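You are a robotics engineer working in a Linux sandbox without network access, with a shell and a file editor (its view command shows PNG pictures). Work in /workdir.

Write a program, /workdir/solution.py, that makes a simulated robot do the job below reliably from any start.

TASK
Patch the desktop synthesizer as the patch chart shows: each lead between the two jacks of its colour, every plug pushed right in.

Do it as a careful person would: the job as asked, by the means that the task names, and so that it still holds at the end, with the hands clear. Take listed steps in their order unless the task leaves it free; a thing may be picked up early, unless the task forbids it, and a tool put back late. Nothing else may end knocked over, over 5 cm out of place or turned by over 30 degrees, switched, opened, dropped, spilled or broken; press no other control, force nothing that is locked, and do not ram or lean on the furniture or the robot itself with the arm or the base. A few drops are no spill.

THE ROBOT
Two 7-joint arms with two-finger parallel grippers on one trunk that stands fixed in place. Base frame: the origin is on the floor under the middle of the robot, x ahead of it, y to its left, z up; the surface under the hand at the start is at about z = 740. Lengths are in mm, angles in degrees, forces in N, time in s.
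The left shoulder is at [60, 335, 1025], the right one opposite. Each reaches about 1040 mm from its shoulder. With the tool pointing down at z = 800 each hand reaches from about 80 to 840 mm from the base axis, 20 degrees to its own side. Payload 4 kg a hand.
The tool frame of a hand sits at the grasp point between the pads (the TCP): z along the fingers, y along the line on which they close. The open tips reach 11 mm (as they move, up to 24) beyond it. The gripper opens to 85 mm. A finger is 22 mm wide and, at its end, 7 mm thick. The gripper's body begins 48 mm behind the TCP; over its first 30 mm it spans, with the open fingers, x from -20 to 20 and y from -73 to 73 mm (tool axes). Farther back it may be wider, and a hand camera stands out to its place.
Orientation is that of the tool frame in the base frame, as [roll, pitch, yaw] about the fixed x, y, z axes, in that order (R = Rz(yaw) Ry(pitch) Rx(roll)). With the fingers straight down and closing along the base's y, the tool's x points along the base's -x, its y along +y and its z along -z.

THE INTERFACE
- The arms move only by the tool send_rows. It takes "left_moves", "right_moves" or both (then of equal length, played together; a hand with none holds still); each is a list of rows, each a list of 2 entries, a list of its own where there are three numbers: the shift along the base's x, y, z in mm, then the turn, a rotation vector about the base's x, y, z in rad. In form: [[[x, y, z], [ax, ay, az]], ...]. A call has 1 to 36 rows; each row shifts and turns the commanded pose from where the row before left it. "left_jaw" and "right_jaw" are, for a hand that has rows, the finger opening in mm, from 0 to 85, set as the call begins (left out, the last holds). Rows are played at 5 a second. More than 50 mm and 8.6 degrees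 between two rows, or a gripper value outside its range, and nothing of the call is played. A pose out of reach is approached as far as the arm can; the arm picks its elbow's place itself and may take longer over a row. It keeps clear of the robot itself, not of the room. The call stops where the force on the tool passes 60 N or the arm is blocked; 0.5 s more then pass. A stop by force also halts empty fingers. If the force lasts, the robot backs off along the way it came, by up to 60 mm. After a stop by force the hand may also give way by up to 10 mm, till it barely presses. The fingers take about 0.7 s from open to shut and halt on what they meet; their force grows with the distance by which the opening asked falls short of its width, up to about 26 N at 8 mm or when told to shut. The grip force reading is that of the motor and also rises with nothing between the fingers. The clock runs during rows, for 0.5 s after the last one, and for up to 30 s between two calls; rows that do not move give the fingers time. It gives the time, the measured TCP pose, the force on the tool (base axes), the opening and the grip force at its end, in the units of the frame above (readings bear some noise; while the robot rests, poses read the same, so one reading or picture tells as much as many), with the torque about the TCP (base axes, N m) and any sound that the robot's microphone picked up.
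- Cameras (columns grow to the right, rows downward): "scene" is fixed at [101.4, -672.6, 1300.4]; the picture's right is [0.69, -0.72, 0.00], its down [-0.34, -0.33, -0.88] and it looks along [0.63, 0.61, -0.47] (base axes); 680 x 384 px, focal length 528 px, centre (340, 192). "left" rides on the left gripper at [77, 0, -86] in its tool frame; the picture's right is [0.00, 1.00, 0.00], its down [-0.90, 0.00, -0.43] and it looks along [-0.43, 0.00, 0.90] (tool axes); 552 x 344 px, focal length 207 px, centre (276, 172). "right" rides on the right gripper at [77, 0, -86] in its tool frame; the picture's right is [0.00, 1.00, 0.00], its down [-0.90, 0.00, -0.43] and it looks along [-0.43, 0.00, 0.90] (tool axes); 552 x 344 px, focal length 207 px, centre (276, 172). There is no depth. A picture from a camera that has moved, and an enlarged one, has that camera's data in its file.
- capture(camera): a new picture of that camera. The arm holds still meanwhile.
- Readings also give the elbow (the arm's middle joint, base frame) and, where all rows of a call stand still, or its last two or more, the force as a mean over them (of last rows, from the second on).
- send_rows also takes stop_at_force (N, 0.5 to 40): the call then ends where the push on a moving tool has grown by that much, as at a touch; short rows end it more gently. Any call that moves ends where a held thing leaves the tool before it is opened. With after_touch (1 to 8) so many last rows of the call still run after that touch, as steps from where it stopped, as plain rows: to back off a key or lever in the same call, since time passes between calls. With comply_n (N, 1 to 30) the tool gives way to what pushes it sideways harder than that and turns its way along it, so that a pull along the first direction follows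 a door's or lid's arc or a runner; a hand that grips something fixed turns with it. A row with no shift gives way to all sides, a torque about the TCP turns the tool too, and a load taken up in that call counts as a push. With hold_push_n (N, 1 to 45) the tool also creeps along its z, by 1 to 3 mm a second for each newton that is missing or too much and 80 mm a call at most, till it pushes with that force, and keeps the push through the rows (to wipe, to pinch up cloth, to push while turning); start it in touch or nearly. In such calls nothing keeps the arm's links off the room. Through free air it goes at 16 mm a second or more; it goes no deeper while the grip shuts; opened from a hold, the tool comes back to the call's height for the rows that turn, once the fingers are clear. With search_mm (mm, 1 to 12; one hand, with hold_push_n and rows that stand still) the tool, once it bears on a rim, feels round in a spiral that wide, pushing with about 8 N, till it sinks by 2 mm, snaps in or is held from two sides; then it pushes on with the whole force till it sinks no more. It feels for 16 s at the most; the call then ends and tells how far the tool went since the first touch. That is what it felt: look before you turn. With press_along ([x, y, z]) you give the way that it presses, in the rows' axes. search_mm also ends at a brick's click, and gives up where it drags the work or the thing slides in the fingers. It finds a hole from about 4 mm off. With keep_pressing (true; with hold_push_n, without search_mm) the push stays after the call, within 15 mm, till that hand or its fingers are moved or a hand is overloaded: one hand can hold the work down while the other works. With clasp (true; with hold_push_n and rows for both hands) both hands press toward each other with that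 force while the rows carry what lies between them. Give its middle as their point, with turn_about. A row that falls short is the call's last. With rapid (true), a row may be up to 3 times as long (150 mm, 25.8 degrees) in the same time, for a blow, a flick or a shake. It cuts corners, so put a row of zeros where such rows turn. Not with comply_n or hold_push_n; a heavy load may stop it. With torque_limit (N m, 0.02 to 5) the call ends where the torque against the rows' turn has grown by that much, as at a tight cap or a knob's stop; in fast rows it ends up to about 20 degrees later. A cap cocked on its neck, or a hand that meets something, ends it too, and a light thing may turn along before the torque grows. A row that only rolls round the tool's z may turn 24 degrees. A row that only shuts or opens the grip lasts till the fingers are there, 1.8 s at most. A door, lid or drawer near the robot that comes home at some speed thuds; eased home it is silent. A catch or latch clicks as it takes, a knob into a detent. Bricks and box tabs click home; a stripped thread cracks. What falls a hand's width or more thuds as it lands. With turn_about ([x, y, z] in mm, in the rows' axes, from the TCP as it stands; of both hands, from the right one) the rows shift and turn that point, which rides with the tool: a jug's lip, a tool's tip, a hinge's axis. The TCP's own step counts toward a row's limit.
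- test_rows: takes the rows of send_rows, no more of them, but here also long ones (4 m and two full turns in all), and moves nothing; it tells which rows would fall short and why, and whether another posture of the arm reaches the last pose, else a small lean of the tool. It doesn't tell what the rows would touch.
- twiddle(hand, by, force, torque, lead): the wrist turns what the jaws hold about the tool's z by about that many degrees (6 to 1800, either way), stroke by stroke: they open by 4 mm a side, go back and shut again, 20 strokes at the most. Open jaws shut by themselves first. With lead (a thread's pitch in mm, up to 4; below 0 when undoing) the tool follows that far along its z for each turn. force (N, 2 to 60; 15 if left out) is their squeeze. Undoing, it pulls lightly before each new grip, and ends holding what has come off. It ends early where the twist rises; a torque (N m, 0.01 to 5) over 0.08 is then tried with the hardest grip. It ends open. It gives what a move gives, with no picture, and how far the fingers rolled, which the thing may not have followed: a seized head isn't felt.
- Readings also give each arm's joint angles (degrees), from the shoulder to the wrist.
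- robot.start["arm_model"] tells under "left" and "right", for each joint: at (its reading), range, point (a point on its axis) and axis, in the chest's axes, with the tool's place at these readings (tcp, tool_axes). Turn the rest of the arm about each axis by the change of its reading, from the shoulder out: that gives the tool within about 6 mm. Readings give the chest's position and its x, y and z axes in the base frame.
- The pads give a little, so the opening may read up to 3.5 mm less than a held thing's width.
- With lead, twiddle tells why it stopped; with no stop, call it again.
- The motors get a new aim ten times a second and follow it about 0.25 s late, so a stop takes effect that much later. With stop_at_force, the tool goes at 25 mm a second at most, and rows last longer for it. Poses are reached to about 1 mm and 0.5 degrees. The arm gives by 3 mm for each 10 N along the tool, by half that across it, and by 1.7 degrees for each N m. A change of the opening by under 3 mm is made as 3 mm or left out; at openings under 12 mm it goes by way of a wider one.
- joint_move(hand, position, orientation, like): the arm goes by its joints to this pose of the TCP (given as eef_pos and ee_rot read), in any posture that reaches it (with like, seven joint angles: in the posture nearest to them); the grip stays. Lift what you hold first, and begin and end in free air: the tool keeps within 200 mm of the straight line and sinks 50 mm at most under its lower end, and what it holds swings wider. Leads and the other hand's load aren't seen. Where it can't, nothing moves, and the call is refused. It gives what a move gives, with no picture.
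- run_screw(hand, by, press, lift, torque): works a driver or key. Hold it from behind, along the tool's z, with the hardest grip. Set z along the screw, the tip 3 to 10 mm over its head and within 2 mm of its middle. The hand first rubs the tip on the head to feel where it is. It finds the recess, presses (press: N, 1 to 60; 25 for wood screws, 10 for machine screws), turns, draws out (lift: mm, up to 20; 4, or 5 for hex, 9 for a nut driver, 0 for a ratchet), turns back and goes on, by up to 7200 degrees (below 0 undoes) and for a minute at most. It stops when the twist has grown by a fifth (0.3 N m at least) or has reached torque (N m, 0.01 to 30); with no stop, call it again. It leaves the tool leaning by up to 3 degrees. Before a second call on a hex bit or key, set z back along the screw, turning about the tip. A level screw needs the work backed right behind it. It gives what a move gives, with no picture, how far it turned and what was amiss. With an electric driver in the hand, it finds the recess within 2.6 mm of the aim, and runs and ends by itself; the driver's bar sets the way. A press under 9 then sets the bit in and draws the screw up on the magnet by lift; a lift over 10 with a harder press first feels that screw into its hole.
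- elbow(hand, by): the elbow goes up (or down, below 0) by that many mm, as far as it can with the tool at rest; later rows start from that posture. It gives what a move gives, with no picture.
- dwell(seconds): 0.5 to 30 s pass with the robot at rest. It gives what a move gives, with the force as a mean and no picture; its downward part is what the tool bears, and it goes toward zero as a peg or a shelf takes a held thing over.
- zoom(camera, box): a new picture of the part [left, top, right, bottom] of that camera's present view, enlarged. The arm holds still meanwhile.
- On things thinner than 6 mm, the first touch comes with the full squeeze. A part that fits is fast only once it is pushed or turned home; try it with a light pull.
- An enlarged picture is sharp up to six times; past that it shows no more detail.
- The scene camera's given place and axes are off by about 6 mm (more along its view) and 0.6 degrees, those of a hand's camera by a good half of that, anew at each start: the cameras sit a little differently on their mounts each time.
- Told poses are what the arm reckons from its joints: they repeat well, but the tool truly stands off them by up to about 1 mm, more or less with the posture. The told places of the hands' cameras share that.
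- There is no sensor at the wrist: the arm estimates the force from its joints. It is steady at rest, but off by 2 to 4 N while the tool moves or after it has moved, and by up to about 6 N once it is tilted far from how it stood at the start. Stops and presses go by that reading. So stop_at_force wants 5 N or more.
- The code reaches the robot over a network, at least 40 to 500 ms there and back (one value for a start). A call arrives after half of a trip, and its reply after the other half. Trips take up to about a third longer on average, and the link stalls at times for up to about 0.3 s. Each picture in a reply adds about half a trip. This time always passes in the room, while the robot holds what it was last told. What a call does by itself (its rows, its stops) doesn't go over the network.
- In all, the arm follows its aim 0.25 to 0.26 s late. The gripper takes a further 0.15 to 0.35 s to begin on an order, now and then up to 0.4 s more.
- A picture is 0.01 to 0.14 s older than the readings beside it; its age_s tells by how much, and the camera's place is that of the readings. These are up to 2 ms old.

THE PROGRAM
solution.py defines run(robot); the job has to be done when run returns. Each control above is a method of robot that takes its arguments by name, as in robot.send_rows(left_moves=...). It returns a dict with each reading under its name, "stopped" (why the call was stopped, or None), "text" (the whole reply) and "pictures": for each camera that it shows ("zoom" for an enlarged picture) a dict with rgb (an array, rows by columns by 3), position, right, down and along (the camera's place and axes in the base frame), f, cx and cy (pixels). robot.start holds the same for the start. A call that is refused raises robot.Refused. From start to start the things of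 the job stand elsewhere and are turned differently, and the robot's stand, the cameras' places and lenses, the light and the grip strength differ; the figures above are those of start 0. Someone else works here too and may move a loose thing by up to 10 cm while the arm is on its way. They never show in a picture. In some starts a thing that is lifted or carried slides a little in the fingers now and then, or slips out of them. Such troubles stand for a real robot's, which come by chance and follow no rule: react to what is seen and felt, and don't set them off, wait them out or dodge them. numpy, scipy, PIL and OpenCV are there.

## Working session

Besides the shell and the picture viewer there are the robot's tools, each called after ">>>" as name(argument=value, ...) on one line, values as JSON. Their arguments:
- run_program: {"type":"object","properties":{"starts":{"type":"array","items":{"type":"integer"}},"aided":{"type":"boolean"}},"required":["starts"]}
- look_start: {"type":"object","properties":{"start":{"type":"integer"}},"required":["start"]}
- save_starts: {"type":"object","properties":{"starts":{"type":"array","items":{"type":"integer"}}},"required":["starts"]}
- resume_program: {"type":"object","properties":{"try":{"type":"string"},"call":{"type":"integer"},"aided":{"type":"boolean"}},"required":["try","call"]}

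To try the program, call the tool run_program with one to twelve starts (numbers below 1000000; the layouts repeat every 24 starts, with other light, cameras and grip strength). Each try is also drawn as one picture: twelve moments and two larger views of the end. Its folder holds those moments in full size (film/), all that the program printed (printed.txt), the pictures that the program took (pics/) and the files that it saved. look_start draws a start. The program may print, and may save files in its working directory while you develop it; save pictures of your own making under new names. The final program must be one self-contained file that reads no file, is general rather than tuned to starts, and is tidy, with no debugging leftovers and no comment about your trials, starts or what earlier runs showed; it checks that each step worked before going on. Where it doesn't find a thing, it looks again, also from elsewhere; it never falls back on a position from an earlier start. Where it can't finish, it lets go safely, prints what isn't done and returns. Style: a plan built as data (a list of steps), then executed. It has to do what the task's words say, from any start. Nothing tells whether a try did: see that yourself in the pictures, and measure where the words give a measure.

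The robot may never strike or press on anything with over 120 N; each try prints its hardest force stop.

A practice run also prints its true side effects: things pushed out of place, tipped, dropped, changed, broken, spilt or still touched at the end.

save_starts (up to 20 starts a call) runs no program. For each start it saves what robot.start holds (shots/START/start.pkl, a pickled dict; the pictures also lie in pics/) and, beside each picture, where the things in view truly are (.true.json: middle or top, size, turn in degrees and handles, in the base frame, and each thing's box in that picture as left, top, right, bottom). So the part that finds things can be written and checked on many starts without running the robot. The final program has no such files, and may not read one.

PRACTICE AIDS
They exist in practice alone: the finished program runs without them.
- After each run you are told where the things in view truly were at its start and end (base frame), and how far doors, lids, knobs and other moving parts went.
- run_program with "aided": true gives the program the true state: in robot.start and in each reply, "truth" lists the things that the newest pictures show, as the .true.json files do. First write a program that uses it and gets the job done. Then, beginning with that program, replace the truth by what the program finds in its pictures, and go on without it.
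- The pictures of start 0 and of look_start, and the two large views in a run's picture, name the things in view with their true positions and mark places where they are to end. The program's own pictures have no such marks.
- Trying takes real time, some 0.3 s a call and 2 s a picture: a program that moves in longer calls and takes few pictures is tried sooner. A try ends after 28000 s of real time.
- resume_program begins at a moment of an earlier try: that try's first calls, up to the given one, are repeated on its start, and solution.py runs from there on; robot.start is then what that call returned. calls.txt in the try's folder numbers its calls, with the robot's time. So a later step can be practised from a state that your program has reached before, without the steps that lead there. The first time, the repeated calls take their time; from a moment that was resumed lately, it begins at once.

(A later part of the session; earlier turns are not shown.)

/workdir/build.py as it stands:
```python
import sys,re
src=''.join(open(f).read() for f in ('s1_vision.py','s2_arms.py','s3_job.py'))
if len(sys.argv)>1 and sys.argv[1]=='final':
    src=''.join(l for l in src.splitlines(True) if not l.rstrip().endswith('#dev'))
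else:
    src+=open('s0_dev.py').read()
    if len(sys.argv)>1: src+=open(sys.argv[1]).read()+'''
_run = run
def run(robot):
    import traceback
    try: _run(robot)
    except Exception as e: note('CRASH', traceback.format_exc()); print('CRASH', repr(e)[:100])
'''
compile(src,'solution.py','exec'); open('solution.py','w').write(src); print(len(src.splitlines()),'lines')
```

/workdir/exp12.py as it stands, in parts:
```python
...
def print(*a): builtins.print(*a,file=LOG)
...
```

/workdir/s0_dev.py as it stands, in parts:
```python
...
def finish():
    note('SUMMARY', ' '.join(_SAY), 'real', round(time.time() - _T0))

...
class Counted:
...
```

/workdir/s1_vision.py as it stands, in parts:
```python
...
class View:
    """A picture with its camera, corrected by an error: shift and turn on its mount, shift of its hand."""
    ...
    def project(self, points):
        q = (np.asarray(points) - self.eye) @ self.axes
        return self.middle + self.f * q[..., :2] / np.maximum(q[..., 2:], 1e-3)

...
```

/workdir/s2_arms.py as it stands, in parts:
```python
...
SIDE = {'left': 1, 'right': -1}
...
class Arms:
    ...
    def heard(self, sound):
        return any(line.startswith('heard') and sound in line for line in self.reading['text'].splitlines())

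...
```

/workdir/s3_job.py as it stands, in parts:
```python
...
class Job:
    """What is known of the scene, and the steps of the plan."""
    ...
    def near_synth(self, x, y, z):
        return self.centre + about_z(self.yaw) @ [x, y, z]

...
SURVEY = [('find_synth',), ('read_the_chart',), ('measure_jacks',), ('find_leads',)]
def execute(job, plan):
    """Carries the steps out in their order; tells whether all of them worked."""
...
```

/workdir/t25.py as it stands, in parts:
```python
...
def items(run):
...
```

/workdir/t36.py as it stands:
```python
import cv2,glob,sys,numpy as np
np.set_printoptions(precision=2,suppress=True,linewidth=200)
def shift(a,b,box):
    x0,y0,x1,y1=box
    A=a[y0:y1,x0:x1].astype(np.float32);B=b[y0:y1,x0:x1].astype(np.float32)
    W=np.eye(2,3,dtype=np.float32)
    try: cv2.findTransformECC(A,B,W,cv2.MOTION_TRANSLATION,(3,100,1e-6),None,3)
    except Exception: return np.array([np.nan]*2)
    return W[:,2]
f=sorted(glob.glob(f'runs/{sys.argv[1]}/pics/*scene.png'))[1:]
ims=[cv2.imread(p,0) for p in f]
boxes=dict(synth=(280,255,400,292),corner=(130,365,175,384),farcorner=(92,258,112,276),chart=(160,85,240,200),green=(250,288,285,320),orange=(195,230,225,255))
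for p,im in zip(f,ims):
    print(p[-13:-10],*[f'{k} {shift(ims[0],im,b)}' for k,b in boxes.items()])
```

```bash
cd /workdir; for r in 047_start98 047_start146 046_start122 046_start146; do echo == $r; python3 t36.py $r | awk 'NR%6==0' ; done; python3 - <<'EOF'
import cv2,glob,numpy as np
f=sorted(glob.glob('runs/047_start122/pics/*scene.png'))
a=cv2.imread(f[1]).astype(float); b=cv2.imread(f[-2]).astype(float)
d=np.clip(128+4*(b-a),0,255).astype(np.uint8)[150:384,60:480]
cv2.imwrite('v/a.png',cv2.resize(d,None,fx=2.5,fy=2.5,interpolation=cv2.INTER_CUBIC))
EOF
```

```text
== 047_start98
045 synth [-0.17  0.02] corner [0.04 0.07] farcorner [nan nan] chart [0.01 0.01] green [ 0.07 -0.01] orange [-0.  0.]
083 synth [-0.34  0.04] corner [-0.09  0.06] farcorner [nan nan] chart [0.01 0.  ] green [ 0.05 -0.02] orange [-0.03 -0.02]
119 synth [-0.5   0.05] corner [-0.18 -0.08] farcorner [nan nan] chart [0.01 0.01] green [0.05 0.  ] orange [-0.01 -0.03]
149 synth [-0.7   0.09] corner [-0.03  0.07] farcorner [nan nan] chart [0.01 0.01] green [0.08 0.01] orange [-0.01 -0.02]
== 047_start146
043 synth [ 0.19 -0.01] corner [ 0.   -0.01] farcorner [nan nan] chart [-0. -0.] green [ 0.01 -0.01] orange [0.01 0.01]
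083 synth [0.38 0.05] corner [ 0.03 -0.02] farcorner [nan nan] chart [0. 0.] green [ 0.02 -0.06] orange [ 0.05 -0.01]
119 synth [0.49 0.07] corner [ 0.01 -0.  ] farcorner [nan nan] chart [-0. -0.] green [ 0.01 -0.02] orange [-0.    0.03]
151 synth [0.59 0.19] corner [ 0.03 -0.01] farcorner [nan nan] chart [-0.  0.] green [ 0.01 -0.  ] orange [0.01 0.05]
== 046_start122
043 synth [-0.04 -0.01] corner [ 0.02 -0.02] farcorner [ 0.02 -0.01] chart [-0. -0.] green [-0.06  0.04] orange [0.02 0.01]
117 synth [-0.14  0.  ] corner [ 0.01 -0.01] farcorner [ 0.03 -0.05] chart [-0.01  0.  ] green [-0.04  0.04] orange [ 0.07 -0.01]
183 synth [-0.17  0.  ] corner [ 0.02 -0.03] farcorner [ 0.01 -0.02] chart [-0.01 -0.01] green [-0.05  0.06] orange [ 0.04 -0.01]
247 synth [-0.21 -0.02] corner [ 0.01 -0.02] farcorner [ 0.03 -0.02] chart [-0.01 -0.01] green [-0.05  0.08] orange [ 0.03 -0.02]
== 046_start146
050 synth [-0.05 -0.01] corner [-0.   -0.02] farcorner [nan nan] chart [-0. -0.] green [ 0. -0.] orange [ 0.01 -0.02]
127 synth [-0.18 -0.15] corner [ 0.01 -0.06] farcorner [nan nan] chart [-0.  0.] green [ 0.05 -0.04] orange [ 0.05 -0.04]
```

View /workdir/v/a.png

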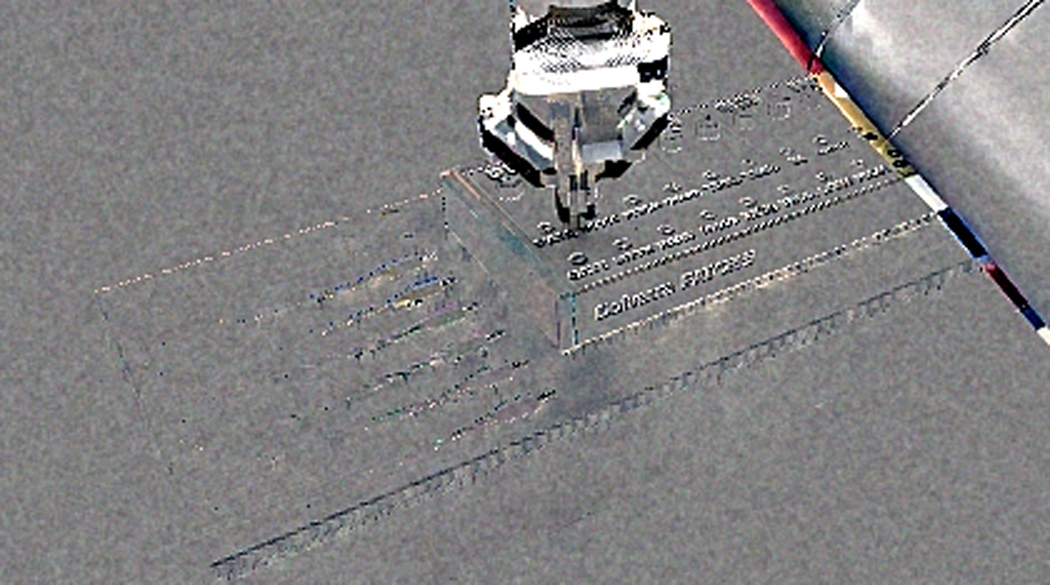

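```bash
cd /workdir; cat > t37.py <<'EOF'
import cv2,glob,sys,json,re,ast,numpy as np
from scipy import ndimage as N
np.set_printoptions(precision=2,suppress=True,linewidth=200)
def load(run):
    f=sorted(glob.glob(f'runs/{run}/pics/*scene.png'))
    return f
def cam(p):
    j=json.load(open(p[:-3]+'json')); return j
def proj(j,P):
    d=np.asarray(P,float)-j['position']; z=d@j['along']
    return np.stack([j['cx']+j['f']*(d@j['right'])/z, j['cy']+j['f']*(d@j['down'])/z],-1)
def layout(run):
    for l in open(f'runs/{run}/log.txt'):
        if l.startswith('W [('):
            t=ast.literal_eval(l[2:]); break
    g=np.array(min(p[1:3] for p in t if p[0]=='gr'),float); o=np.array(max(p[1:3] for p in t if p[0]=='or'),float)
    ex=(o-g)/np.linalg.norm(o-g); ey=np.array([-ex[1],ex[0]])
    return (g+o)/2-237*ey,ex,ey
def track(run):
    f=load(run)[1:]; j=cam(f[0]); j={k:np.array(v) if isinstance(v,list) else v for k,v in j.items()}
    c,ex,ey=layout(run)
    W=lambda x,y,z:np.r_[c+x*ex+y*ey,z]
    parts=dict(front=((-175,-150),(230,430),750,ex),back=((150,175),(260,430),754,ex),end=((-140,140),(438,462),754,ey),
               loop=((-140,140),(370,425),757,ex),mid=((-140,140),(300,350),757,ex),plug=((-140,140),(225,270),760,ex),sx=((-90,-70),(-20,100),800,ex))
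    ims=[N.gaussian_filter(cv2.imread(p).astype(float),(0.8,0.8,0)) for p in f]
    ims=[im-N.gaussian_filter(im,(4,4,0)) for im in ims]
    gy,gx=np.gradient(ims[0],axis=(0,1))
    out={}
    for k,(xs,ys,z,e) in parts.items():
        m=np.zeros(ims[0].shape[:2],np.uint8)
        cv2.fillPoly(m,[proj(j,[W(xs[0],ys[0],z),W(xs[0],ys[1],z),W(xs[1],ys[1],z),W(xs[1],ys[0],z)]).round().astype(np.int32)],1)
        P=W(np.mean(xs),np.mean(ys),z); v=proj(j,P+np.r_[e,0])-proj(j,P)
        g=(gx*v[0]+gy*v[1])[m>0]
        out[k]=np.array([-(g*(im-ims[0])[m>0]).sum()/(g*g).sum() for im in ims])
    return out
if __name__=='__main__':
    for run in sys.argv[2:]:
        o=track(run); n=int(sys.argv[1])
        if n==0: print(run,' '.join(f'{k} {v[-2]:.2f}' for k,v in o.items()))
        else:
            print(run)
            for k,v in o.items(): print(' ',k,v[::n])
EOF
python3 t37.py 1 047_start122; python3 t37.py 2 046_start102;  python3 t37.py 0 $(cd runs; ls -d 047_* 046_*)
```

```text
047_start122
  front [-0.   -0.    0.05  0.11  0.13  0.14  0.18  0.23  0.23  0.27  0.31  0.34  0.52]
  back [-0.   -0.03  0.02  0.06  0.12  0.15  0.17  0.21  0.26  0.28  0.34  0.4  -0.11]
  end [-0.    0.   -0.01 -0.   -0.01 -0.03 -0.04 -0.02 -0.02 -0.03 -0.04 -0.03 -0.03]
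  loop [-0.    0.02  0.01  0.01  0.01  0.01  0.    0.01  0.01  0.02  0.01  0.01 -0.09]
  mid [-0.    0.02  0.01  0.02  0.02  0.03  0.04  0.04  0.04  0.05  0.05  0.06 -0.21]
  plug [-0.    0.01  0.07  0.07  0.09  0.13  0.12  0.14  0.17  0.19  0.2   0.21 -0.77]
  sx [-0.    0.06  0.17  0.26  0.37  0.48  0.59  0.68  0.75  0.79  0.85  0.9   0.95]
046_start102
  front [-0.    0.03  0.04  0.04  0.05  0.05  0.1   0.06  0.14  0.16  0.14  0.16]
  back [-0.   -0.    0.05  0.01  0.02  0.09  0.07  0.09  0.09  0.11  0.15  0.15]
  end [-0.   -0.   -0.01 -0.   -0.01 -0.02 -0.02 -0.04 -0.06 -0.07 -0.07 -0.11]
  loop [-0.   -0.    0.02 -0.01 -0.01  0.03 -0.01 -0.01 -0.   -0.01  0.04 -0.02]
  mid [-0.    0.01  0.04  0.01  0.01  0.04  0.01  0.01  0.01  0.02  0.05  0.02]
  plug [-0.    0.03  0.08  0.05  0.05  0.07  0.05  0.05  0.06  0.07  0.08  0.09]
  sx [-0.   -0.    0.02  0.06  0.09  0.14  0.19  0.27  0.3   0.39  0.43  0.54]
046_start102 front 0.16 back 0.15 end -0.11 loop -0.02 mid 0.02 plug 0.09 sx 0.54
046_start122 front 0.06 back 0.04 end -0.02 loop 0.01 mid 0.00 plug -0.05 sx 0.21
046_start124 front 0.30 back -0.07 end -0.11 loop -0.01 mid 0.01 plug 0.37 sx 0.38
046_start126 front 0.39 back -0.85 end -0.47 loop -0.72 mid -1.53 plug 0.28 sx 0.32
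046_start131 front 0.35 back 0.60 end 0.20 loop -1.42 mid -1.95 plug 0.61 sx 0.55
046_start132 front 0.04 back 0.07 end -0.50 loop 0.74 mid 0.11 plug 0.55 sx 0.09
046_start133 front 0.02 back 0.23 end 0.23 loop -1.08 mid -1.93 plug 0.40 sx 0.29
046_start134 front 0.15 back 0.17 end -0.09 loop 0.00 mid 0.01 plug 0.06 sx 0.59
046_start135 front 0.17 back 0.28 end -0.09 loop -1.12 mid -0.71 plug 0.44 sx 0.52
046_start143 front 0.27 back 1.49 end -0.16 loop 0.97 mid 0.65 plug 0.46 sx 0.58
046_start146 front 0.29 back 0.20 end -0.05 loop 0.01 mid -0.00 plug 0.05 sx 0.65
046_start98 front 0.03 back 0.10 end -0.01 loop 0.01 mid -0.03 plug -0.00 sx 0.38
047_start102 front 0.18 back 0.18 end -0.49 loop -0.01 mid 0.01 plug -0.01 sx 0.62
047_start122 front 0.34 back 0.40 end -0.03 loop 0.01 mid 0.06 plug 0.21 sx 0.90
047_start124 front 0.81 back 0.40 end -0.23 loop 0.26 mid 0.22 plug 1.50 sx 1.84
047_start126 front -0.30 back 0.49 end 0.06 loop -0.45 mid -0.71 plug -0.41 sx -0.66
047_start131 front -0.22 back -0.47 end 0.75 loop -1.20 mid -1.65 plug -0.50 sx -0.63
047_start132 front 0.19 back 0.76 end -0.63 loop 0.74 mid 0.40 plug 0.64 sx 1.23
047_start133 front -0.82 back -1.38 end 0.48 loop -0.72 mid -1.24 plug -1.30 sx -1.22
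047_start134 front 0.08 back 0.09 end 0.26 loop -0.02 mid -0.00 plug 0.00 sx 0.10
047_start135 front 0.30 back 0.27 end -0.35 loop 0.23 mid -1.24 plug 0.54 sx 0.65
047_start143 front 1.21 back -0.98 end 0.38 loop -0.70 mid 1.08 plug 1.14 sx 1.68
047_start146 front -0.58 back -0.49 end -0.03 loop -0.01 mid -0.03 plug 0.06 sx -1.55
047_start98 front 0.14 back 0.21 end 0.28 loop -0.01 mid -0.03 plug -0.02 sx 0.75
```

```bash
cd /workdir; cat > e19.py <<'EOF'
def twitch(job): pass
def run(robot):
    job = Job(Counted(robot)); arms = job.arms
    execute(job, SURVEY)
    scene = View(robot.start['pictures']['scene'], None, None, np.zeros(9))
    px = scene.project([job.near_synth(x, y, -46) for x in (-175, 175) for y in (200, 465)])
    box = [int(v) for v in (*np.clip(px.min(0) - 4, 0, [670, 374]), *np.clip(px.max(0) + 4, 10, [680, 384]))]
    def spy(tag):
        r = robot.zoom(camera='scene', box=box); p = r['pictures']['zoom']
        with open('spy.pkl', 'ab') as f:
            pickle.dump(dict(tag=tag, step=_STEP[0], t=r['time'], meta={k: v for k, v in p.items() if k != 'rgb'}, png=cv2.imencode('.png', p['rgb'])[1], centre=job.centre, yaw=job.yaw,
                             F={h: arms.reading[h + '_force'] for h in SIDE}, truth=[(t['name'][:2], *t['centre'], t['yaw']) for t in r['truth'] if 'plug' in t['name']]), f)
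    send = arms.send
    def spying(rows, jaws=None, **o):
        send(rows, jaws, **o)
        import sys
        names = [sys._getframe(k).f_code.co_name for k in range(1, 4)]
        name = next((n for n in names if n not in ('move', 'go', 'shift', 'grip', 'both')), '?')
        if name in ('pick', 'find_hole', 'push', 'loosen', 'regrip', 'bring', 'park', 'make_ready'):
            spy(name + ''.join(h[0] for h in rows) + ('*' if 'search_mm' in o else '') + ('!' if arms.heard('snap') else ''))
    arms.send = spying
    spy('start')
    plan = job.plan()[:20]
    execute(job, plan)
    finish()
EOF
python3 build.py e19.py
```

```text
1295 lines
```

>>> run_program(starts=[122,126,143,146,98,102,124,134], aided=true)

```text
start 122: the program ran to its end; ended at 43 s after 23 calls; force stops 0; side effects: none; picture: runs/048_start122/film.png
truly, at the start (base frame, mm): red synth lead middle [651.0, -215.0, 756.0]; red patch plug middle [635.0, -106.0, 760.0], turned 180.0 degrees; red patch plug middle [673.0, -107.0, 760.0], turned -2.0 degrees; blue synth lead middle [748.0, 475.0, 756.0]; blue patch plug middle [726.0, 368.0, 760.0], turned 176.0 degrees; blue patch plug middle [764.0, 367.0, 760.0], turned 0.0 degrees; yellow synth lead middle [803.0, -219.0, 756.0]; yellow patch plug middle [787.0, -110.0, 760.0], turned 180.0 degrees; yellow patch plug middle [825.0, -112.0, 760.0], turned -3.0 degrees; green synth lead middle [596.0, 480.0, 756.0]; green patch plug middle [574.0, 372.0, 760.0], turned 176.0 degrees; green patch plug middle [612.0, 371.0, 760.0], turned 1.0 degrees; orange synth lead middle [824.0, 473.0, 756.0]; orange patch plug middle [802.0, 365.0, 760.0], turned 177.0 degrees; orange patch plug middle [840.0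, 364.0, 760.0], turned 0.0 degrees; purple synth lead middle [727.0, -217.0, 756.0]
truly, at the end (base frame, mm): red synth lead middle [651.0, -215.0, 756.0]; red patch plug middle [635.0, -106.0, 760.0], turned 180.0 degrees; red patch plug middle [673.0, -107.0, 760.0], turned -2.0 degrees; blue synth lead middle [748.0, 475.0, 756.0]; blue patch plug middle [726.0, 368.0, 760.0], turned 176.0 degrees; blue patch plug middle [764.0, 367.0, 760.0], turned 0.0 degrees; yellow synth lead middle [803.0, -219.0, 756.0]; yellow patch plug middle [787.0, -110.0, 760.0], turned 180.0 degrees; yellow patch plug middle [825.0, -112.0, 760.0], turned -3.0 degrees; green synth lead middle [596.0, 480.0, 756.0]; green patch plug middle [574.0, 372.0, 760.0], turned 176.0 degrees; green patch plug middle [612.0, 371.0, 760.0], turned 1.0 degrees; orange synth lead middle [824.0, 473.0, 756.0]; orange patch plug middle [802.0, 365.0, 760.0], turned 177.0 degrees; orange patch plug middle [840.0, 364.0, 760.0], turned 0.0 degrees; purple synth lead middle [727.0, -217.0, 756.0]
CRASH KeyError('time')

start 126: the program ran to its end; ended at 39 s after 23 calls; force stops 0; side effects: none; picture: runs/048_start126/film.png
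truly, at the start (base frame, mm): red synth lead middle [661.0, -271.0, 756.0]; red patch plug middle [641.0, -163.0, 760.0], turned -178.0 degrees; red patch plug middle [679.0, -163.0, 760.0], turned 0.0 degrees; blue synth lead middle [731.0, 422.0, 756.0]; blue patch plug middle [713.0, 313.0, 760.0], turned 178.0 degrees; blue patch plug middle [751.0, 314.0, 760.0], turned 2.0 degrees; yellow synth lead middle [813.0, -270.0, 756.0]; yellow patch plug middle [793.0, -162.0, 760.0], turned -178.0 degrees; yellow patch plug middle [831.0, -162.0, 760.0], turned 0.0 degrees; green synth lead middle [579.0, 421.0, 756.0]; green patch plug middle [561.0, 312.0, 760.0], turned 178.0 degrees; green patch plug middle [599.0, 312.0, 760.0], turned 3.0 degrees; orange synth lead middle [807.0, 422.0, 756.0]; orange patch plug middle [789.0, 314.0, 760.0], turned 179.0 degrees; orange patch plug middle [827.0, 314.0, 760.0], turned 3.0 degrees; purple synth lead middle [737.0, -271.0, 756.0]
truly, at the end (base frame, mm): red synth lead middle [661.0, -271.0, 756.0]; red patch plug middle [641.0, -163.0, 760.0], turned -178.0 degrees; red patch plug middle [679.0, -163.0, 760.0], turned 0.0 degrees; blue synth lead middle [731.0, 422.0, 756.0]; blue patch plug middle [713.0, 313.0, 760.0], turned 178.0 degrees; blue patch plug middle [751.0, 314.0, 760.0], turned 2.0 degrees; yellow synth lead middle [813.0, -270.0, 756.0]; yellow patch plug middle [793.0, -162.0, 760.0], turned -178.0 degrees; yellow patch plug middle [831.0, -162.0, 760.0], turned 0.0 degrees; green synth lead middle [579.0, 421.0, 756.0]; green patch plug middle [561.0, 312.0, 760.0], turned 178.0 degrees; green patch plug middle [599.0, 312.0, 760.0], turned 3.0 degrees; orange synth lead middle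 [807.0, 422.0, 756.0]; orange patch plug middle [789.0, 314.0, 760.0], turned 179.0 degrees; orange patch plug middle [827.0, 314.0, 760.0], turned 3.0 degrees; purple synth lead middle [737.0, -271.0, 756.0]
CRASH KeyError('time')

start 143: the program ran to its end; ended at 40 s after 23 calls; force stops 0; side effects: none; picture: runs/048_start143/film.png
truly, at the start (base frame, mm): red synth lead middle [664.0, -220.0, 756.0]; red patch plug middle [645.0, -111.0, 760.0], turned -179.0 degrees; red patch plug middle [683.0, -111.0, 760.0], turned -1.0 degrees; blue synth lead middle [741.0, 473.0, 756.0]; blue patch plug middle [722.0, 365.0, 760.0], turned 178.0 degrees; blue patch plug middle [759.0, 365.0, 760.0], turned 1.0 degrees; yellow synth lead middle [816.0, -220.0, 756.0]; yellow patch plug middle [797.0, -111.0, 760.0], turned -179.0 degrees; yellow patch plug middle [835.0, -111.0, 760.0], turned -1.0 degrees; green synth lead middle [589.0, 473.0, 756.0]; green patch plug middle [570.0, 365.0, 760.0], turned 177.0 degrees; green patch plug middle [607.0, 365.0, 760.0], turned 2.0 degrees; orange synth lead middle [817.0, 473.0, 756.0]; orange patch plug middle [798.0, 365.0, 760.0], turned 178.0 degrees; orange patch plug middle [835.0, 365.0, 760.0], turned 2.0 degrees; purple synth lead middle [740.0, -220.0, 756.0]
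truly, at the end (base frame, mm): red synth lead middle [664.0, -220.0, 756.0]; red patch plug middle [645.0, -111.0, 760.0], turned -179.0 degrees; red patch plug middle [683.0, -111.0, 760.0], turned -1.0 degrees; blue synth lead middle [741.0, 473.0, 756.0]; blue patch plug middle [722.0, 365.0, 760.0], turned 178.0 degrees; blue patch plug middle [759.0, 365.0, 760.0], turned 1.0 degrees; yellow synth lead middle [816.0, -220.0, 756.0]; yellow patch plug middle [797.0, -111.0, 760.0], turned -179.0 degrees; yellow patch plug middle [835.0, -111.0, 760.0], turned -1.0 degrees; green synth lead middle [589.0, 473.0, 756.0]; green patch plug middle [570.0, 365.0, 760.0], turned 177.0 degrees; green patch plug middle [607.0, 365.0, 760.0], turned 2.0 degrees; orange synth lead middle [817.0, 473.0, 756.0]; orange patch plug middle [798.0, 365.0, 760.0], turned 178.0 degrees; orange patch plug middle [835.0, 365.0, 760.0], turned 2.0 degrees; purple synth lead middle [740.0, -220.0, 756.0]
CRASH KeyError('time')

start 146: the program ran to its end; ended at 35 s after 23 calls; force stops 0; side effects: none; picture: runs/048_start146/film.png
truly, at the start (base frame, mm): red synth lead middle [651.0, -215.0, 756.0]; red patch plug middle [635.0, -106.0, 760.0], turned 180.0 degrees; red patch plug middle [673.0, -107.0, 760.0], turned -2.0 degrees; blue synth lead middle [748.0, 475.0, 756.0]; blue patch plug middle [726.0, 368.0, 760.0], turned 176.0 degrees; blue patch plug middle [764.0, 367.0, 760.0], turned 0.0 degrees; yellow synth lead middle [803.0, -219.0, 756.0]; yellow patch plug middle [787.0, -110.0, 760.0], turned 180.0 degrees; yellow patch plug middle [825.0, -112.0, 760.0], turned -3.0 degrees; green synth lead middle [596.0, 480.0, 756.0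]; green patch plug middle [574.0, 372.0, 760.0], turned 176.0 degrees; green patch plug middle [612.0, 371.0, 760.0], turned 1.0 degrees; orange synth lead middle [824.0, 473.0, 756.0]; orange patch plug middle [802.0, 365.0, 760.0], turned 177.0 degrees; orange patch plug middle [840.0, 364.0, 760.0], turned 0.0 degrees; purple synth lead middle [727.0, -217.0, 756.0]
truly, at the end (base frame, mm): red synth lead middle [651.0, -215.0, 756.0]; red patch plug middle [635.0, -106.0, 760.0], turned 180.0 degrees; red patch plug middle [673.0, -107.0, 760.0], turned -2.0 degrees; blue synth lead middle [748.0, 475.0, 756.0]; blue patch plug middle [726.0, 368.0, 760.0], turned 176.0 degrees; blue patch plug middle [764.0, 367.0, 760.0], turned 0.0 degrees; yellow synth lead middle [803.0, -219.0, 756.0]; yellow patch plug middle [787.0, -110.0, 760.0], turned 180.0 degrees; yellow patch plug middle [825.0, -112.0, 760.0], turned -3.0 degrees; green synth lead middle [596.0, 480.0, 756.0]; green patch plug middle [574.0, 372.0, 760.0], turned 176.0 degrees; green patch plug middle [612.0, 371.0, 760.0], turned 1.0 degrees; orange synth lead middle [824.0, 473.0, 756.0]; orange patch plug middle [802.0, 365.0, 760.0], turned 177.0 degrees; orange patch plug middle [840.0, 364.0, 760.0], turned 0.0 degrees; purple synth lead middle [727.0, -217.0, 756.0]
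CRASH KeyError('time')

start 98: the program ran to its end; ended at 50 s after 24 calls; force stops 0; side effects: none; picture: runs/048_start98/film.png
truly, at the start (base frame, mm): red synth lead middle [651.0, -215.0, 756.0]; red patch plug middle [635.0, -106.0, 760.0], turned 180.0 degrees; red patch plug middle [673.0, -107.0, 760.0], turned -2.0 degrees; blue synth lead middle [748.0, 475.0, 756.0]; blue patch plug middle [726.0, 368.0, 760.0], turned 176.0 degrees; blue patch plug middle [764.0, 367.0, 760.0], turned 0.0 degrees; yellow synth lead middle [803.0, -219.0, 756.0]; yellow patch plug middle [787.0, -110.0, 760.0], turned 180.0 degrees; green synth lead middle [596.0, 480.0, 756.0]; green patch plug middle [574.0, 372.0, 760.0], turned 176.0 degrees; green patch plug middle [612.0, 371.0, 760.0], turned 1.0 degrees; orange synth lead middle [824.0, 473.0, 756.0]; orange patch plug middle [802.0, 365.0, 760.0], turned 177.0 degrees; orange patch plug middle [840.0, 364.0, 760.0], turned 0.0 degrees; purple synth lead middle [727.0, -217.0, 756.0]; purple patch plug middle [711.0, -108.0, 760.0], turned 180.0 degrees
truly, at the end (base frame, mm): red synth lead middle [651.0, -215.0, 756.0]; red patch plug middle [635.0, -106.0, 760.0], turned 180.0 degrees; red patch plug middle [673.0, -107.0, 760.0], turned -2.0 degrees; blue synth lead middle [748.0, 475.0, 756.0]; blue patch plug middle [726.0, 368.0, 760.0], turned 176.0 degrees; blue patch plug middle [764.0, 367.0, 760.0], turned 0.0 degrees; yellow synth lead middle [803.0, -219.0, 756.0]; yellow patch plug middle [787.0, -110.0, 760.0], turned 180.0 degrees; yellow patch plug middle [825.0, -112.0, 760.0], turned -3.0 degrees; green synth lead middle [596.0, 480.0, 756.0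]; green patch plug middle [574.0, 372.0, 760.0], turned 176.0 degrees; green patch plug middle [612.0, 371.0, 760.0], turned 1.0 degrees; orange synth lead middle [824.0, 473.0, 756.0]; orange patch plug middle [802.0, 365.0, 760.0], turned 177.0 degrees; orange patch plug middle [840.0, 364.0, 760.0], turned 0.0 degrees; purple synth lead middle [727.0, -217.0, 756.0]
CRASH KeyError('time')

start 102: the program ran to its end; ended at 34 s after 23 calls; force stops 0; side effects: none; picture: runs/048_start102/film.png
truly, at the start (base frame, mm): red synth lead middle [661.0, -271.0, 756.0]; red patch plug middle [641.0, -163.0, 760.0], turned -178.0 degrees; red patch plug middle [679.0, -163.0, 760.0], turned 0.0 degrees; blue synth lead middle [731.0, 422.0, 756.0]; blue patch plug middle [713.0, 313.0, 760.0], turned 178.0 degrees; blue patch plug middle [751.0, 314.0, 760.0], turned 2.0 degrees; yellow synth lead middle [813.0, -270.0, 756.0]; yellow patch plug middle [793.0, -162.0, 760.0], turned -178.0 degrees; yellow patch plug middle [831.0, -162.0, 760.0], turned 0.0 degrees; green synth lead middle [579.0, 421.0, 756.0]; green patch plug middle [561.0, 312.0, 760.0], turned 178.0 degrees; green patch plug middle [599.0, 312.0, 760.0], turned 3.0 degrees; orange synth lead middle [807.0, 422.0, 756.0]; orange patch plug middle [789.0, 314.0, 760.0], turned 179.0 degrees; orange patch plug middle [827.0, 314.0, 760.0], turned 3.0 degrees; purple synth lead middle [737.0, -271.0, 756.0]
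truly, at the end (base frame, mm): red synth lead middle [661.0, -271.0, 756.0]; red patch plug middle [641.0, -163.0, 760.0], turned -178.0 degrees; red patch plug middle [679.0, -163.0, 760.0], turned 0.0 degrees; blue synth lead middle [731.0, 422.0, 756.0]; blue patch plug middle [713.0, 313.0, 760.0], turned 178.0 degrees; blue patch plug middle [751.0, 314.0, 760.0], turned 2.0 degrees; yellow synth lead middle [813.0, -270.0, 756.0]; yellow patch plug middle [793.0, -162.0, 760.0], turned -178.0 degrees; yellow patch plug middle [831.0, -162.0, 760.0], turned 0.0 degrees; green synth lead middle [579.0, 421.0, 756.0]; green patch plug middle [561.0, 312.0, 760.0], turned 178.0 degrees; green patch plug middle [599.0, 312.0, 760.0], turned 3.0 degrees; orange synth lead middle [807.0, 422.0, 756.0]; orange patch plug middle [789.0, 314.0, 760.0], turned 179.0 degrees; orange patch plug middle [827.0, 314.0, 760.0], turned 3.0 degrees; purple synth lead middle [737.0, -271.0, 756.0]
CRASH KeyError('time')

start 124: the program ran to its end; ended at 34 s after 23 calls; force stops 0; side effects: none; picture: runs/048_start124/film.png
truly, at the start (base frame, mm): red synth lead middle [654.0, -217.0, 756.0]; red patch plug middle [636.0, -109.0, 760.0], turned -179.0 degrees; red patch plug middle [674.0, -109.0, 760.0], turned -1.0 degrees; blue synth lead middle [736.0, 474.0, 756.0]; blue patch plug middle [717.0, 366.0, 760.0], turned 177.0 degrees; blue patch plug middle [754.0, 366.0, 760.0], turned 1.0 degrees; yellow synth lead middle [806.0, -219.0, 756.0]; yellow patch plug middle [788.0, -110.0, 760.0], turned -179.0 degrees; yellow patch plug middle [826.0, -111.0, 760.0], turned -1.0 degrees; green synth lead middle [585.0, 476.0, 756.0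]; green patch plug middle [565.0, 368.0, 760.0], turned 177.0 degrees; green patch plug middle [602.0, 367.0, 760.0], turned 2.0 degrees; orange synth lead middle [812.0, 474.0, 756.0]; orange patch plug middle [793.0, 366.0, 760.0], turned 178.0 degrees; orange patch plug middle [830.0, 365.0, 760.0], turned 1.0 degrees; purple synth lead middle [730.0, -218.0, 756.0]
truly, at the end (base frame, mm): red synth lead middle [654.0, -217.0, 756.0]; red patch plug middle [636.0, -109.0, 760.0], turned -179.0 degrees; red patch plug middle [674.0, -109.0, 760.0], turned -1.0 degrees; blue synth lead middle [736.0, 474.0, 756.0]; blue patch plug middle [717.0, 366.0, 760.0], turned 177.0 degrees; blue patch plug middle [754.0, 366.0, 760.0], turned 1.0 degrees; yellow synth lead middle [806.0, -219.0, 756.0]; yellow patch plug middle [788.0, -110.0, 760.0], turned -179.0 degrees; yellow patch plug middle [826.0, -111.0, 760.0], turned -1.0 degrees; green synth lead middle [585.0, 476.0, 756.0]; green patch plug middle [565.0, 368.0, 760.0], turned 177.0 degrees; green patch plug middle [602.0, 367.0, 760.0], turned 2.0 degrees; orange synth lead middle [812.0, 474.0, 756.0]; orange patch plug middle [793.0, 366.0, 760.0], turned 178.0 degrees; orange patch plug middle [830.0, 365.0, 760.0], turned 1.0 degrees; purple synth lead middle [730.0, -218.0, 756.0]
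CRASH KeyError('time')

start 134: the program ran to its end; ended at 37 s after 23 calls; force stops 0; side effects: none; picture: runs/048_start134/film.png
truly, at the start (base frame, mm): red synth lead middle [644.0, -331.0, 756.0]; red patch plug middle [624.0, -223.0, 760.0], turned -178.0 degrees; red patch plug middle [662.0, -223.0, 760.0], turned 0.0 degrees; blue synth lead middle [713.0, 362.0, 756.0]; blue patch plug middle [695.0, 254.0, 760.0], turned 178.0 degrees; blue patch plug middle [733.0, 254.0, 760.0], turned 2.0 degrees; yellow synth lead middle [796.0, -330.0, 756.0]; yellow patch plug middle [776.0, -222.0, 760.0], turned -178.0 degrees; yellow patch plug middle [814.0, -221.0, 760.0], turned 0.0 degrees; green synth lead middle [561.0, 361.0, 756.0]; green patch plug middle [543.0, 252.0, 760.0], turned 178.0 degrees; green patch plug middle [581.0, 252.0, 760.0], turned 3.0 degrees; orange synth lead middle [789.0, 363.0, 756.0]; orange patch plug middle [771.0, 254.0, 760.0], turned 179.0 degrees; orange patch plug middle [809.0, 255.0, 760.0], turned 3.0 degrees; purple synth lead middle [720.0, -331.0, 756.0]
truly, at the end (base frame, mm): red synth lead middle [644.0, -331.0, 756.0]; red patch plug middle [624.0, -223.0, 760.0], turned -178.0 degrees; red patch plug middle [662.0, -223.0, 760.0], turned 0.0 degrees; blue synth lead middle [713.0, 362.0, 756.0]; blue patch plug middle [695.0, 254.0, 760.0], turned 178.0 degrees; blue patch plug middle [733.0, 254.0, 760.0], turned 2.0 degrees; yellow synth lead middle [796.0, -330.0, 756.0]; yellow patch plug middle [776.0, -222.0, 760.0], turned -178.0 degrees; yellow patch plug middle [814.0, -221.0, 760.0], turned 0.0 degrees; green synth lead middle [561.0, 361.0, 756.0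]; green patch plug middle [543.0, 252.0, 760.0], turned 178.0 degrees; green patch plug middle [581.0, 252.0, 760.0], turned 3.0 degrees; orange synth lead middle [789.0, 363.0, 756.0]; orange patch plug middle [771.0, 254.0, 760.0], turned 179.0 degrees; orange patch plug middle [809.0, 255.0, 760.0], turned 3.0 degrees; purple synth lead middle [720.0, -331.0, 756.0]
CRASH KeyError('time')
```

```bash
cd /workdir; sed -i "s/t=r\['time'\]/t=arms.reading.get('time')/; s/for t in r\['truth'\] if/for t in r.get('truth') or [] if/; s/F={h: arms.reading\[h + '_force'\] for h in SIDE}/F={h: arms.reading.get(h + '_force') for h in SIDE}/" e19.py; python3 build.py e19.py; grep -n "def heard" -A2 s2_arms.py
```

```text
1295 lines
132:    def heard(self, sound):
133-        return any(line.startswith('heard') and sound in line for line in self.reading['text'].splitlines())
134-
```

>>> run_program(starts=[122,126,143,146,98,124], aided=true)

```text
start 122: the program ran to its end; ended at 489 s after 292 calls; force stops 0; side effects: none; picture: runs/049_start122/film.png
truly, at the start (base frame, mm): red synth lead middle [651.0, -215.0, 756.0]; red patch plug middle [635.0, -106.0, 760.0], turned 180.0 degrees; red patch plug middle [673.0, -107.0, 760.0], turned -2.0 degrees; blue synth lead middle [748.0, 475.0, 756.0]; blue patch plug middle [726.0, 368.0, 760.0], turned 176.0 degrees; blue patch plug middle [764.0, 367.0, 760.0], turned 0.0 degrees; yellow synth lead middle [803.0, -219.0, 756.0]; yellow patch plug middle [787.0, -110.0, 760.0], turned 180.0 degrees; yellow patch plug middle [825.0, -112.0, 760.0], turned -3.0 degrees; green synth lead middle [596.0, 480.0, 756.0]; green patch plug middle [574.0, 372.0, 760.0], turned 176.0 degrees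; green patch plug middle [612.0, 371.0, 760.0], turned 1.0 degrees; orange synth lead middle [824.0, 473.0, 756.0]; orange patch plug middle [802.0, 365.0, 760.0], turned 177.0 degrees; orange patch plug middle [840.0, 364.0, 760.0], turned 0.0 degrees; purple synth lead middle [727.0, -217.0, 756.0]
truly, at the end (base frame, mm): red synth lead middle [700.0, 141.0, 840.0]; red patch plug middle [686.0, 78.0, 809.0], turned 20.0 degrees; red patch plug middle [642.0, 220.0, 809.0], turned -177.0 degrees; blue synth lead middle [748.0, 475.0, 756.0]; blue patch plug middle [726.0, 368.0, 760.0], turned 177.0 degrees; blue patch plug middle [764.0, 367.0, 760.0], turned -1.0 degrees; yellow synth lead middle [705.0, 205.0, 828.0]; yellow patch plug middle [690.0, 218.0, 809.0], turned 6.0 degrees; yellow patch plug middle [643.0, 255.0, 809.0], turned 171.0 degrees; green synth lead middle [596.0, 480.0, 756.0]; green patch plug middle [574.0, 372.0, 760.0], turned 177.0 degrees; green patch plug middle [611.0, 371.0, 760.0], turned -1.0 degrees; orange synth lead middle [824.0, 473.0, 756.0]; orange patch plug middle [802.0, 365.0, 760.0], turned 178.0 degrees; orange patch plug middle [839.0, 364.0, 760.0], turned 1.0 degrees; purple synth lead middle [695.0, 35.0, 830.0]

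start 126: the program ran to its end; ended at 453 s after 270 calls; force stops 0; side effects: none; picture: runs/049_start126/film.png
truly, at the start (base frame, mm): red synth lead middle [661.0, -271.0, 756.0]; red patch plug middle [641.0, -163.0, 760.0], turned -178.0 degrees; red patch plug middle [679.0, -163.0, 760.0], turned 0.0 degrees; blue synth lead middle [731.0, 422.0, 756.0]; blue patch plug middle [713.0, 313.0, 760.0], turned 178.0 degrees; blue patch plug middle [751.0, 314.0, 760.0], turned 2.0 degrees; yellow synth lead middle [813.0, -270.0, 756.0]; yellow patch plug middle [793.0, -162.0, 760.0], turned -178.0 degrees; yellow patch plug middle [831.0, -162.0, 760.0], turned 0.0 degrees; green synth lead middle [579.0, 421.0, 756.0]; green patch plug middle [561.0, 312.0, 760.0], turned 178.0 degrees; green patch plug middle [599.0, 312.0, 760.0], turned 3.0 degrees; orange synth lead middle [807.0, 422.0, 756.0]; orange patch plug middle [789.0, 314.0, 760.0], turned 179.0 degrees; orange patch plug middle [827.0, 314.0, 760.0], turned 3.0 degrees; purple synth lead middle [737.0, -271.0, 756.0]
truly, at the end (base frame, mm): red synth lead middle [688.0, 81.0, 841.0]; red patch plug middle [685.0, 23.0, 809.0], turned 22.0 degrees; red patch plug middle [636.0, 162.0, 809.0], turned 155.0 degrees; blue synth lead middle [731.0, 422.0, 756.0]; blue patch plug middle [713.0, 313.0, 760.0], turned 178.0 degrees; blue patch plug middle [751.0, 314.0, 760.0], turned 1.0 degrees; yellow synth lead middle [706.0, 158.0, 835.0]; yellow patch plug middle [683.0, 163.0, 809.0], turned 39.0 degrees; yellow patch plug middle [635.0, 197.0, 809.0], turned -178.0 degrees; green synth lead middle [579.0, 420.0, 756.0]; green patch plug middle [561.0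, 312.0, 760.0], turned 179.0 degrees; green patch plug middle [599.0, 312.0, 760.0], turned 2.0 degrees; orange synth lead middle [807.0, 422.0, 756.0]; orange patch plug middle [789.0, 314.0, 760.0], turned -180.0 degrees; orange patch plug middle [827.0, 314.0, 760.0], turned 4.0 degrees; purple synth lead middle [694.0, -18.0, 830.0]

start 143: the program ran to its end; ended at 460 s after 273 calls; force stops 0; side effects: none; picture: runs/049_start143/film.png
truly, at the start (base frame, mm): red synth lead middle [664.0, -220.0, 756.0]; red patch plug middle [645.0, -111.0, 760.0], turned -179.0 degrees; red patch plug middle [683.0, -111.0, 760.0], turned -1.0 degrees; blue synth lead middle [741.0, 473.0, 756.0]; blue patch plug middle [722.0, 365.0, 760.0], turned 178.0 degrees; blue patch plug middle [759.0, 365.0, 760.0], turned 1.0 degrees; yellow synth lead middle [816.0, -220.0, 756.0]; yellow patch plug middle [797.0, -111.0, 760.0], turned -179.0 degrees; yellow patch plug middle [835.0, -111.0, 760.0], turned -1.0 degrees; green synth lead middle [589.0, 473.0, 756.0]; green patch plug middle [570.0, 365.0, 760.0], turned 177.0 degrees; green patch plug middle [607.0, 365.0, 760.0], turned 2.0 degrees; orange synth lead middle [817.0, 473.0, 756.0]; orange patch plug middle [798.0, 365.0, 760.0], turned 178.0 degrees; orange patch plug middle [835.0, 365.0, 760.0], turned 2.0 degrees; purple synth lead middle [740.0, -220.0, 756.0]
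truly, at the end (base frame, mm): red synth lead middle [702.0, 137.0, 840.0]; red patch plug middle [690.0, 74.0, 809.0], turned 17.0 degrees; red patch plug middle [642.0, 214.0, 809.0], turned -174.0 degrees; blue synth lead middle [741.0, 473.0, 756.0]; blue patch plug middle [722.0, 365.0, 760.0], turned 179.0 degrees; blue patch plug middle [761.0, 365.0, 760.0], turned 1.0 degrees; yellow synth lead middle [705.0, 204.0, 837.0]; yellow patch plug middle [690.0, 214.0, 809.0], turned 19.0 degrees; yellow patch plug middle [642.0, 249.0, 809.0], turned 167.0 degrees; green synth lead middle [589.0, 473.0, 756.0]; green patch plug middle [570.0, 365.0, 760.0], turned 178.0 degrees; green patch plug middle [607.0, 365.0, 760.0], turned 1.0 degrees; orange synth lead middle [817.0, 473.0, 756.0]; orange patch plug middle [798.0, 365.0, 760.0], turned 179.0 degrees; orange patch plug middle [835.0, 365.0, 760.0], turned 1.0 degrees; purple synth lead middle [699.0, 34.0, 831.0]

start 146: the program ran to its end; ended at 364 s after 261 calls; force stops 0; side effects: none; picture: runs/049_start146/film.png
truly, at the start (base frame, mm): red synth lead middle [651.0, -215.0, 756.0]; red patch plug middle [635.0, -106.0, 760.0], turned 180.0 degrees; red patch plug middle [673.0, -107.0, 760.0], turned -2.0 degrees; blue synth lead middle [748.0, 475.0, 756.0]; blue patch plug middle [726.0, 368.0, 760.0], turned 176.0 degrees; blue patch plug middle [764.0, 367.0, 760.0], turned 0.0 degrees; yellow synth lead middle [803.0, -219.0, 756.0]; yellow patch plug middle [787.0, -110.0, 760.0], turned 180.0 degrees; yellow patch plug middle [825.0, -112.0, 760.0], turned -3.0 degrees; green synth lead middle [596.0, 480.0, 756.0]; green patch plug middle [574.0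, 372.0, 760.0], turned 176.0 degrees; green patch plug middle [612.0, 371.0, 760.0], turned 1.0 degrees; orange synth lead middle [824.0, 473.0, 756.0]; orange patch plug middle [802.0, 365.0, 760.0], turned 177.0 degrees; orange patch plug middle [840.0, 364.0, 760.0], turned 0.0 degrees; purple synth lead middle [727.0, -217.0, 756.0]
truly, at the end (base frame, mm): red synth lead middle [700.0, 141.0, 840.0]; red patch plug middle [686.0, 78.0, 809.0], turned 19.0 degrees; red patch plug middle [642.0, 220.0, 809.0], turned -176.0 degrees; blue synth lead middle [749.0, 475.0, 756.0]; blue patch plug middle [726.0, 368.0, 760.0], turned 177.0 degrees; blue patch plug middle [766.0, 366.0, 760.0], turned -2.0 degrees; yellow synth lead middle [705.0, 202.0, 835.0]; yellow patch plug middle [690.0, 218.0, 809.0], turned 19.0 degrees; yellow patch plug middle [643.0, 255.0, 809.0], turned 157.0 degrees; green synth lead middle [596.0, 480.0, 756.0]; green patch plug middle [574.0, 372.0, 760.0], turned 177.0 degrees; green patch plug middle [612.0, 371.0, 760.0], turned 0.0 degrees; orange synth lead middle [824.0, 473.0, 756.0]; orange patch plug middle [802.0, 365.0, 760.0], turned 178.0 degrees; orange patch plug middle [840.0, 364.0, 760.0], turned -2.0 degrees; purple synth lead middle [695.0, 36.0, 831.0]

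start 98: the program ran to its end; ended at 391 s after 250 calls; force stops 0; side effects: patch green a on the floor; patch green b on the floor; patch orange a on the floor; patch orange b on the floor; patch pink a on the floor; patch pink b on the floor; picture: runs/049_start98/film.png
truly, at the start (base frame, mm): red synth lead middle [651.0, -215.0, 756.0]; red patch plug middle [635.0, -106.0, 760.0], turned 180.0 degrees; red patch plug middle [673.0, -107.0, 760.0], turned -2.0 degrees; blue synth lead middle [748.0, 475.0, 756.0]; blue patch plug middle [726.0, 368.0, 760.0], turned 176.0 degrees; blue patch plug middle [764.0, 367.0, 760.0], turned 0.0 degrees; yellow synth lead middle [803.0, -219.0, 756.0]; yellow patch plug middle [787.0, -110.0, 760.0], turned 180.0 degrees; green synth lead middle [596.0, 480.0, 756.0]; green patch plug middle [574.0, 372.0, 760.0], turned 176.0 degrees; green patch plug middle [612.0, 371.0, 760.0], turned 1.0 degrees; orange synth lead middle [824.0, 473.0, 756.0]; orange patch plug middle [802.0, 365.0, 760.0], turned 177.0 degrees; orange patch plug middle [840.0, 364.0, 760.0], turned 0.0 degrees; purple synth lead middle [727.0, -217.0, 756.0]; purple patch plug middle [711.0, -108.0, 760.0], turned 180.0 degrees
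truly, at the end (base frame, mm): red synth lead middle [699.0, 141.0, 839.0]; red patch plug middle [686.0, 78.0, 809.0], turned 21.0 degrees; red patch plug middle [642.0, 220.0, 809.0], turned -178.0 degrees; blue synth lead middle [715.0, 581.0, 746.0]; blue patch plug middle [522.0, 597.0, 746.0], turned -86.0 degrees; blue patch plug middle [904.0, 547.0, 746.0], turned 57.0 degrees; yellow synth lead middle [703.0, 200.0, 834.0]; yellow patch plug middle [690.0, 218.0, 809.0], turned 18.0 degrees; yellow patch plug middle [643.0, 255.0, 809.0], turned 156.0 degrees; green synth lead middle [540.0, 626.0, 4.0]; green patch plug middle [710.0, 541.0, 6.0], turned 58.0 degrees; green patch plug middle [391.0, 745.0, 9.0], turned 42.0 degrees; orange synth lead middle [1112.0, 771.0, 16.0]; orange patch plug middle [1004.0, 765.0, 6.0], turned 90.0 degrees; orange patch plug middle [1007.0, 795.0, 6.0], turned 78.0 degrees; purple synth lead middle [691.0, 39.0, 830.0]

start 124: the program ran to its end; ended at 353 s after 260 calls; force stops 0; side effects: none; picture: runs/049_start124/film.png
truly, at the start (base frame, mm): red synth lead middle [654.0, -217.0, 756.0]; red patch plug middle [636.0, -109.0, 760.0], turned -179.0 degrees; red patch plug middle [674.0, -109.0, 760.0], turned -1.0 degrees; blue synth lead middle [736.0, 474.0, 756.0]; blue patch plug middle [717.0, 366.0, 760.0], turned 177.0 degrees; blue patch plug middle [754.0, 366.0, 760.0], turned 1.0 degrees; yellow synth lead middle [806.0, -219.0, 756.0]; yellow patch plug middle [788.0, -110.0, 760.0], turned -179.0 degrees; yellow patch plug middle [826.0, -111.0, 760.0], turned -1.0 degrees; green synth lead middle [585.0, 476.0, 756.0]; green patch plug middle [565.0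, 368.0, 760.0], turned 177.0 degrees; green patch plug middle [602.0, 367.0, 760.0], turned 2.0 degrees; orange synth lead middle [812.0, 474.0, 756.0]; orange patch plug middle [793.0, 366.0, 760.0], turned 178.0 degrees; orange patch plug middle [830.0, 365.0, 760.0], turned 1.0 degrees; purple synth lead middle [730.0, -218.0, 756.0]
truly, at the end (base frame, mm): red synth lead middle [687.0, 135.0, 839.0]; red patch plug middle [682.0, 76.0, 809.0], turned 20.0 degrees; red patch plug middle [636.0, 217.0, 809.0], turned 162.0 degrees; blue synth lead middle [736.0, 474.0, 756.0]; blue patch plug middle [717.0, 366.0, 760.0], turned 178.0 degrees; blue patch plug middle [754.0, 366.0, 760.0], turned 0.0 degrees; yellow synth lead middle [698.0, 199.0, 835.0]; yellow patch plug middle [684.0, 216.0, 809.0], turned 26.0 degrees; yellow patch plug middle [636.0, 252.0, 809.0], turned 154.0 degrees; green synth lead middle [584.0, 476.0, 756.0]; green patch plug middle [564.0, 368.0, 760.0], turned 179.0 degrees; green patch plug middle [602.0, 367.0, 760.0], turned 0.0 degrees; orange synth lead middle [812.0, 474.0, 756.0]; orange patch plug middle [792.0, 366.0, 760.0], turned 180.0 degrees; orange patch plug middle [830.0, 365.0, 760.0], turned 0.0 degrees; purple synth lead middle [694.0, 33.0, 831.0]
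```

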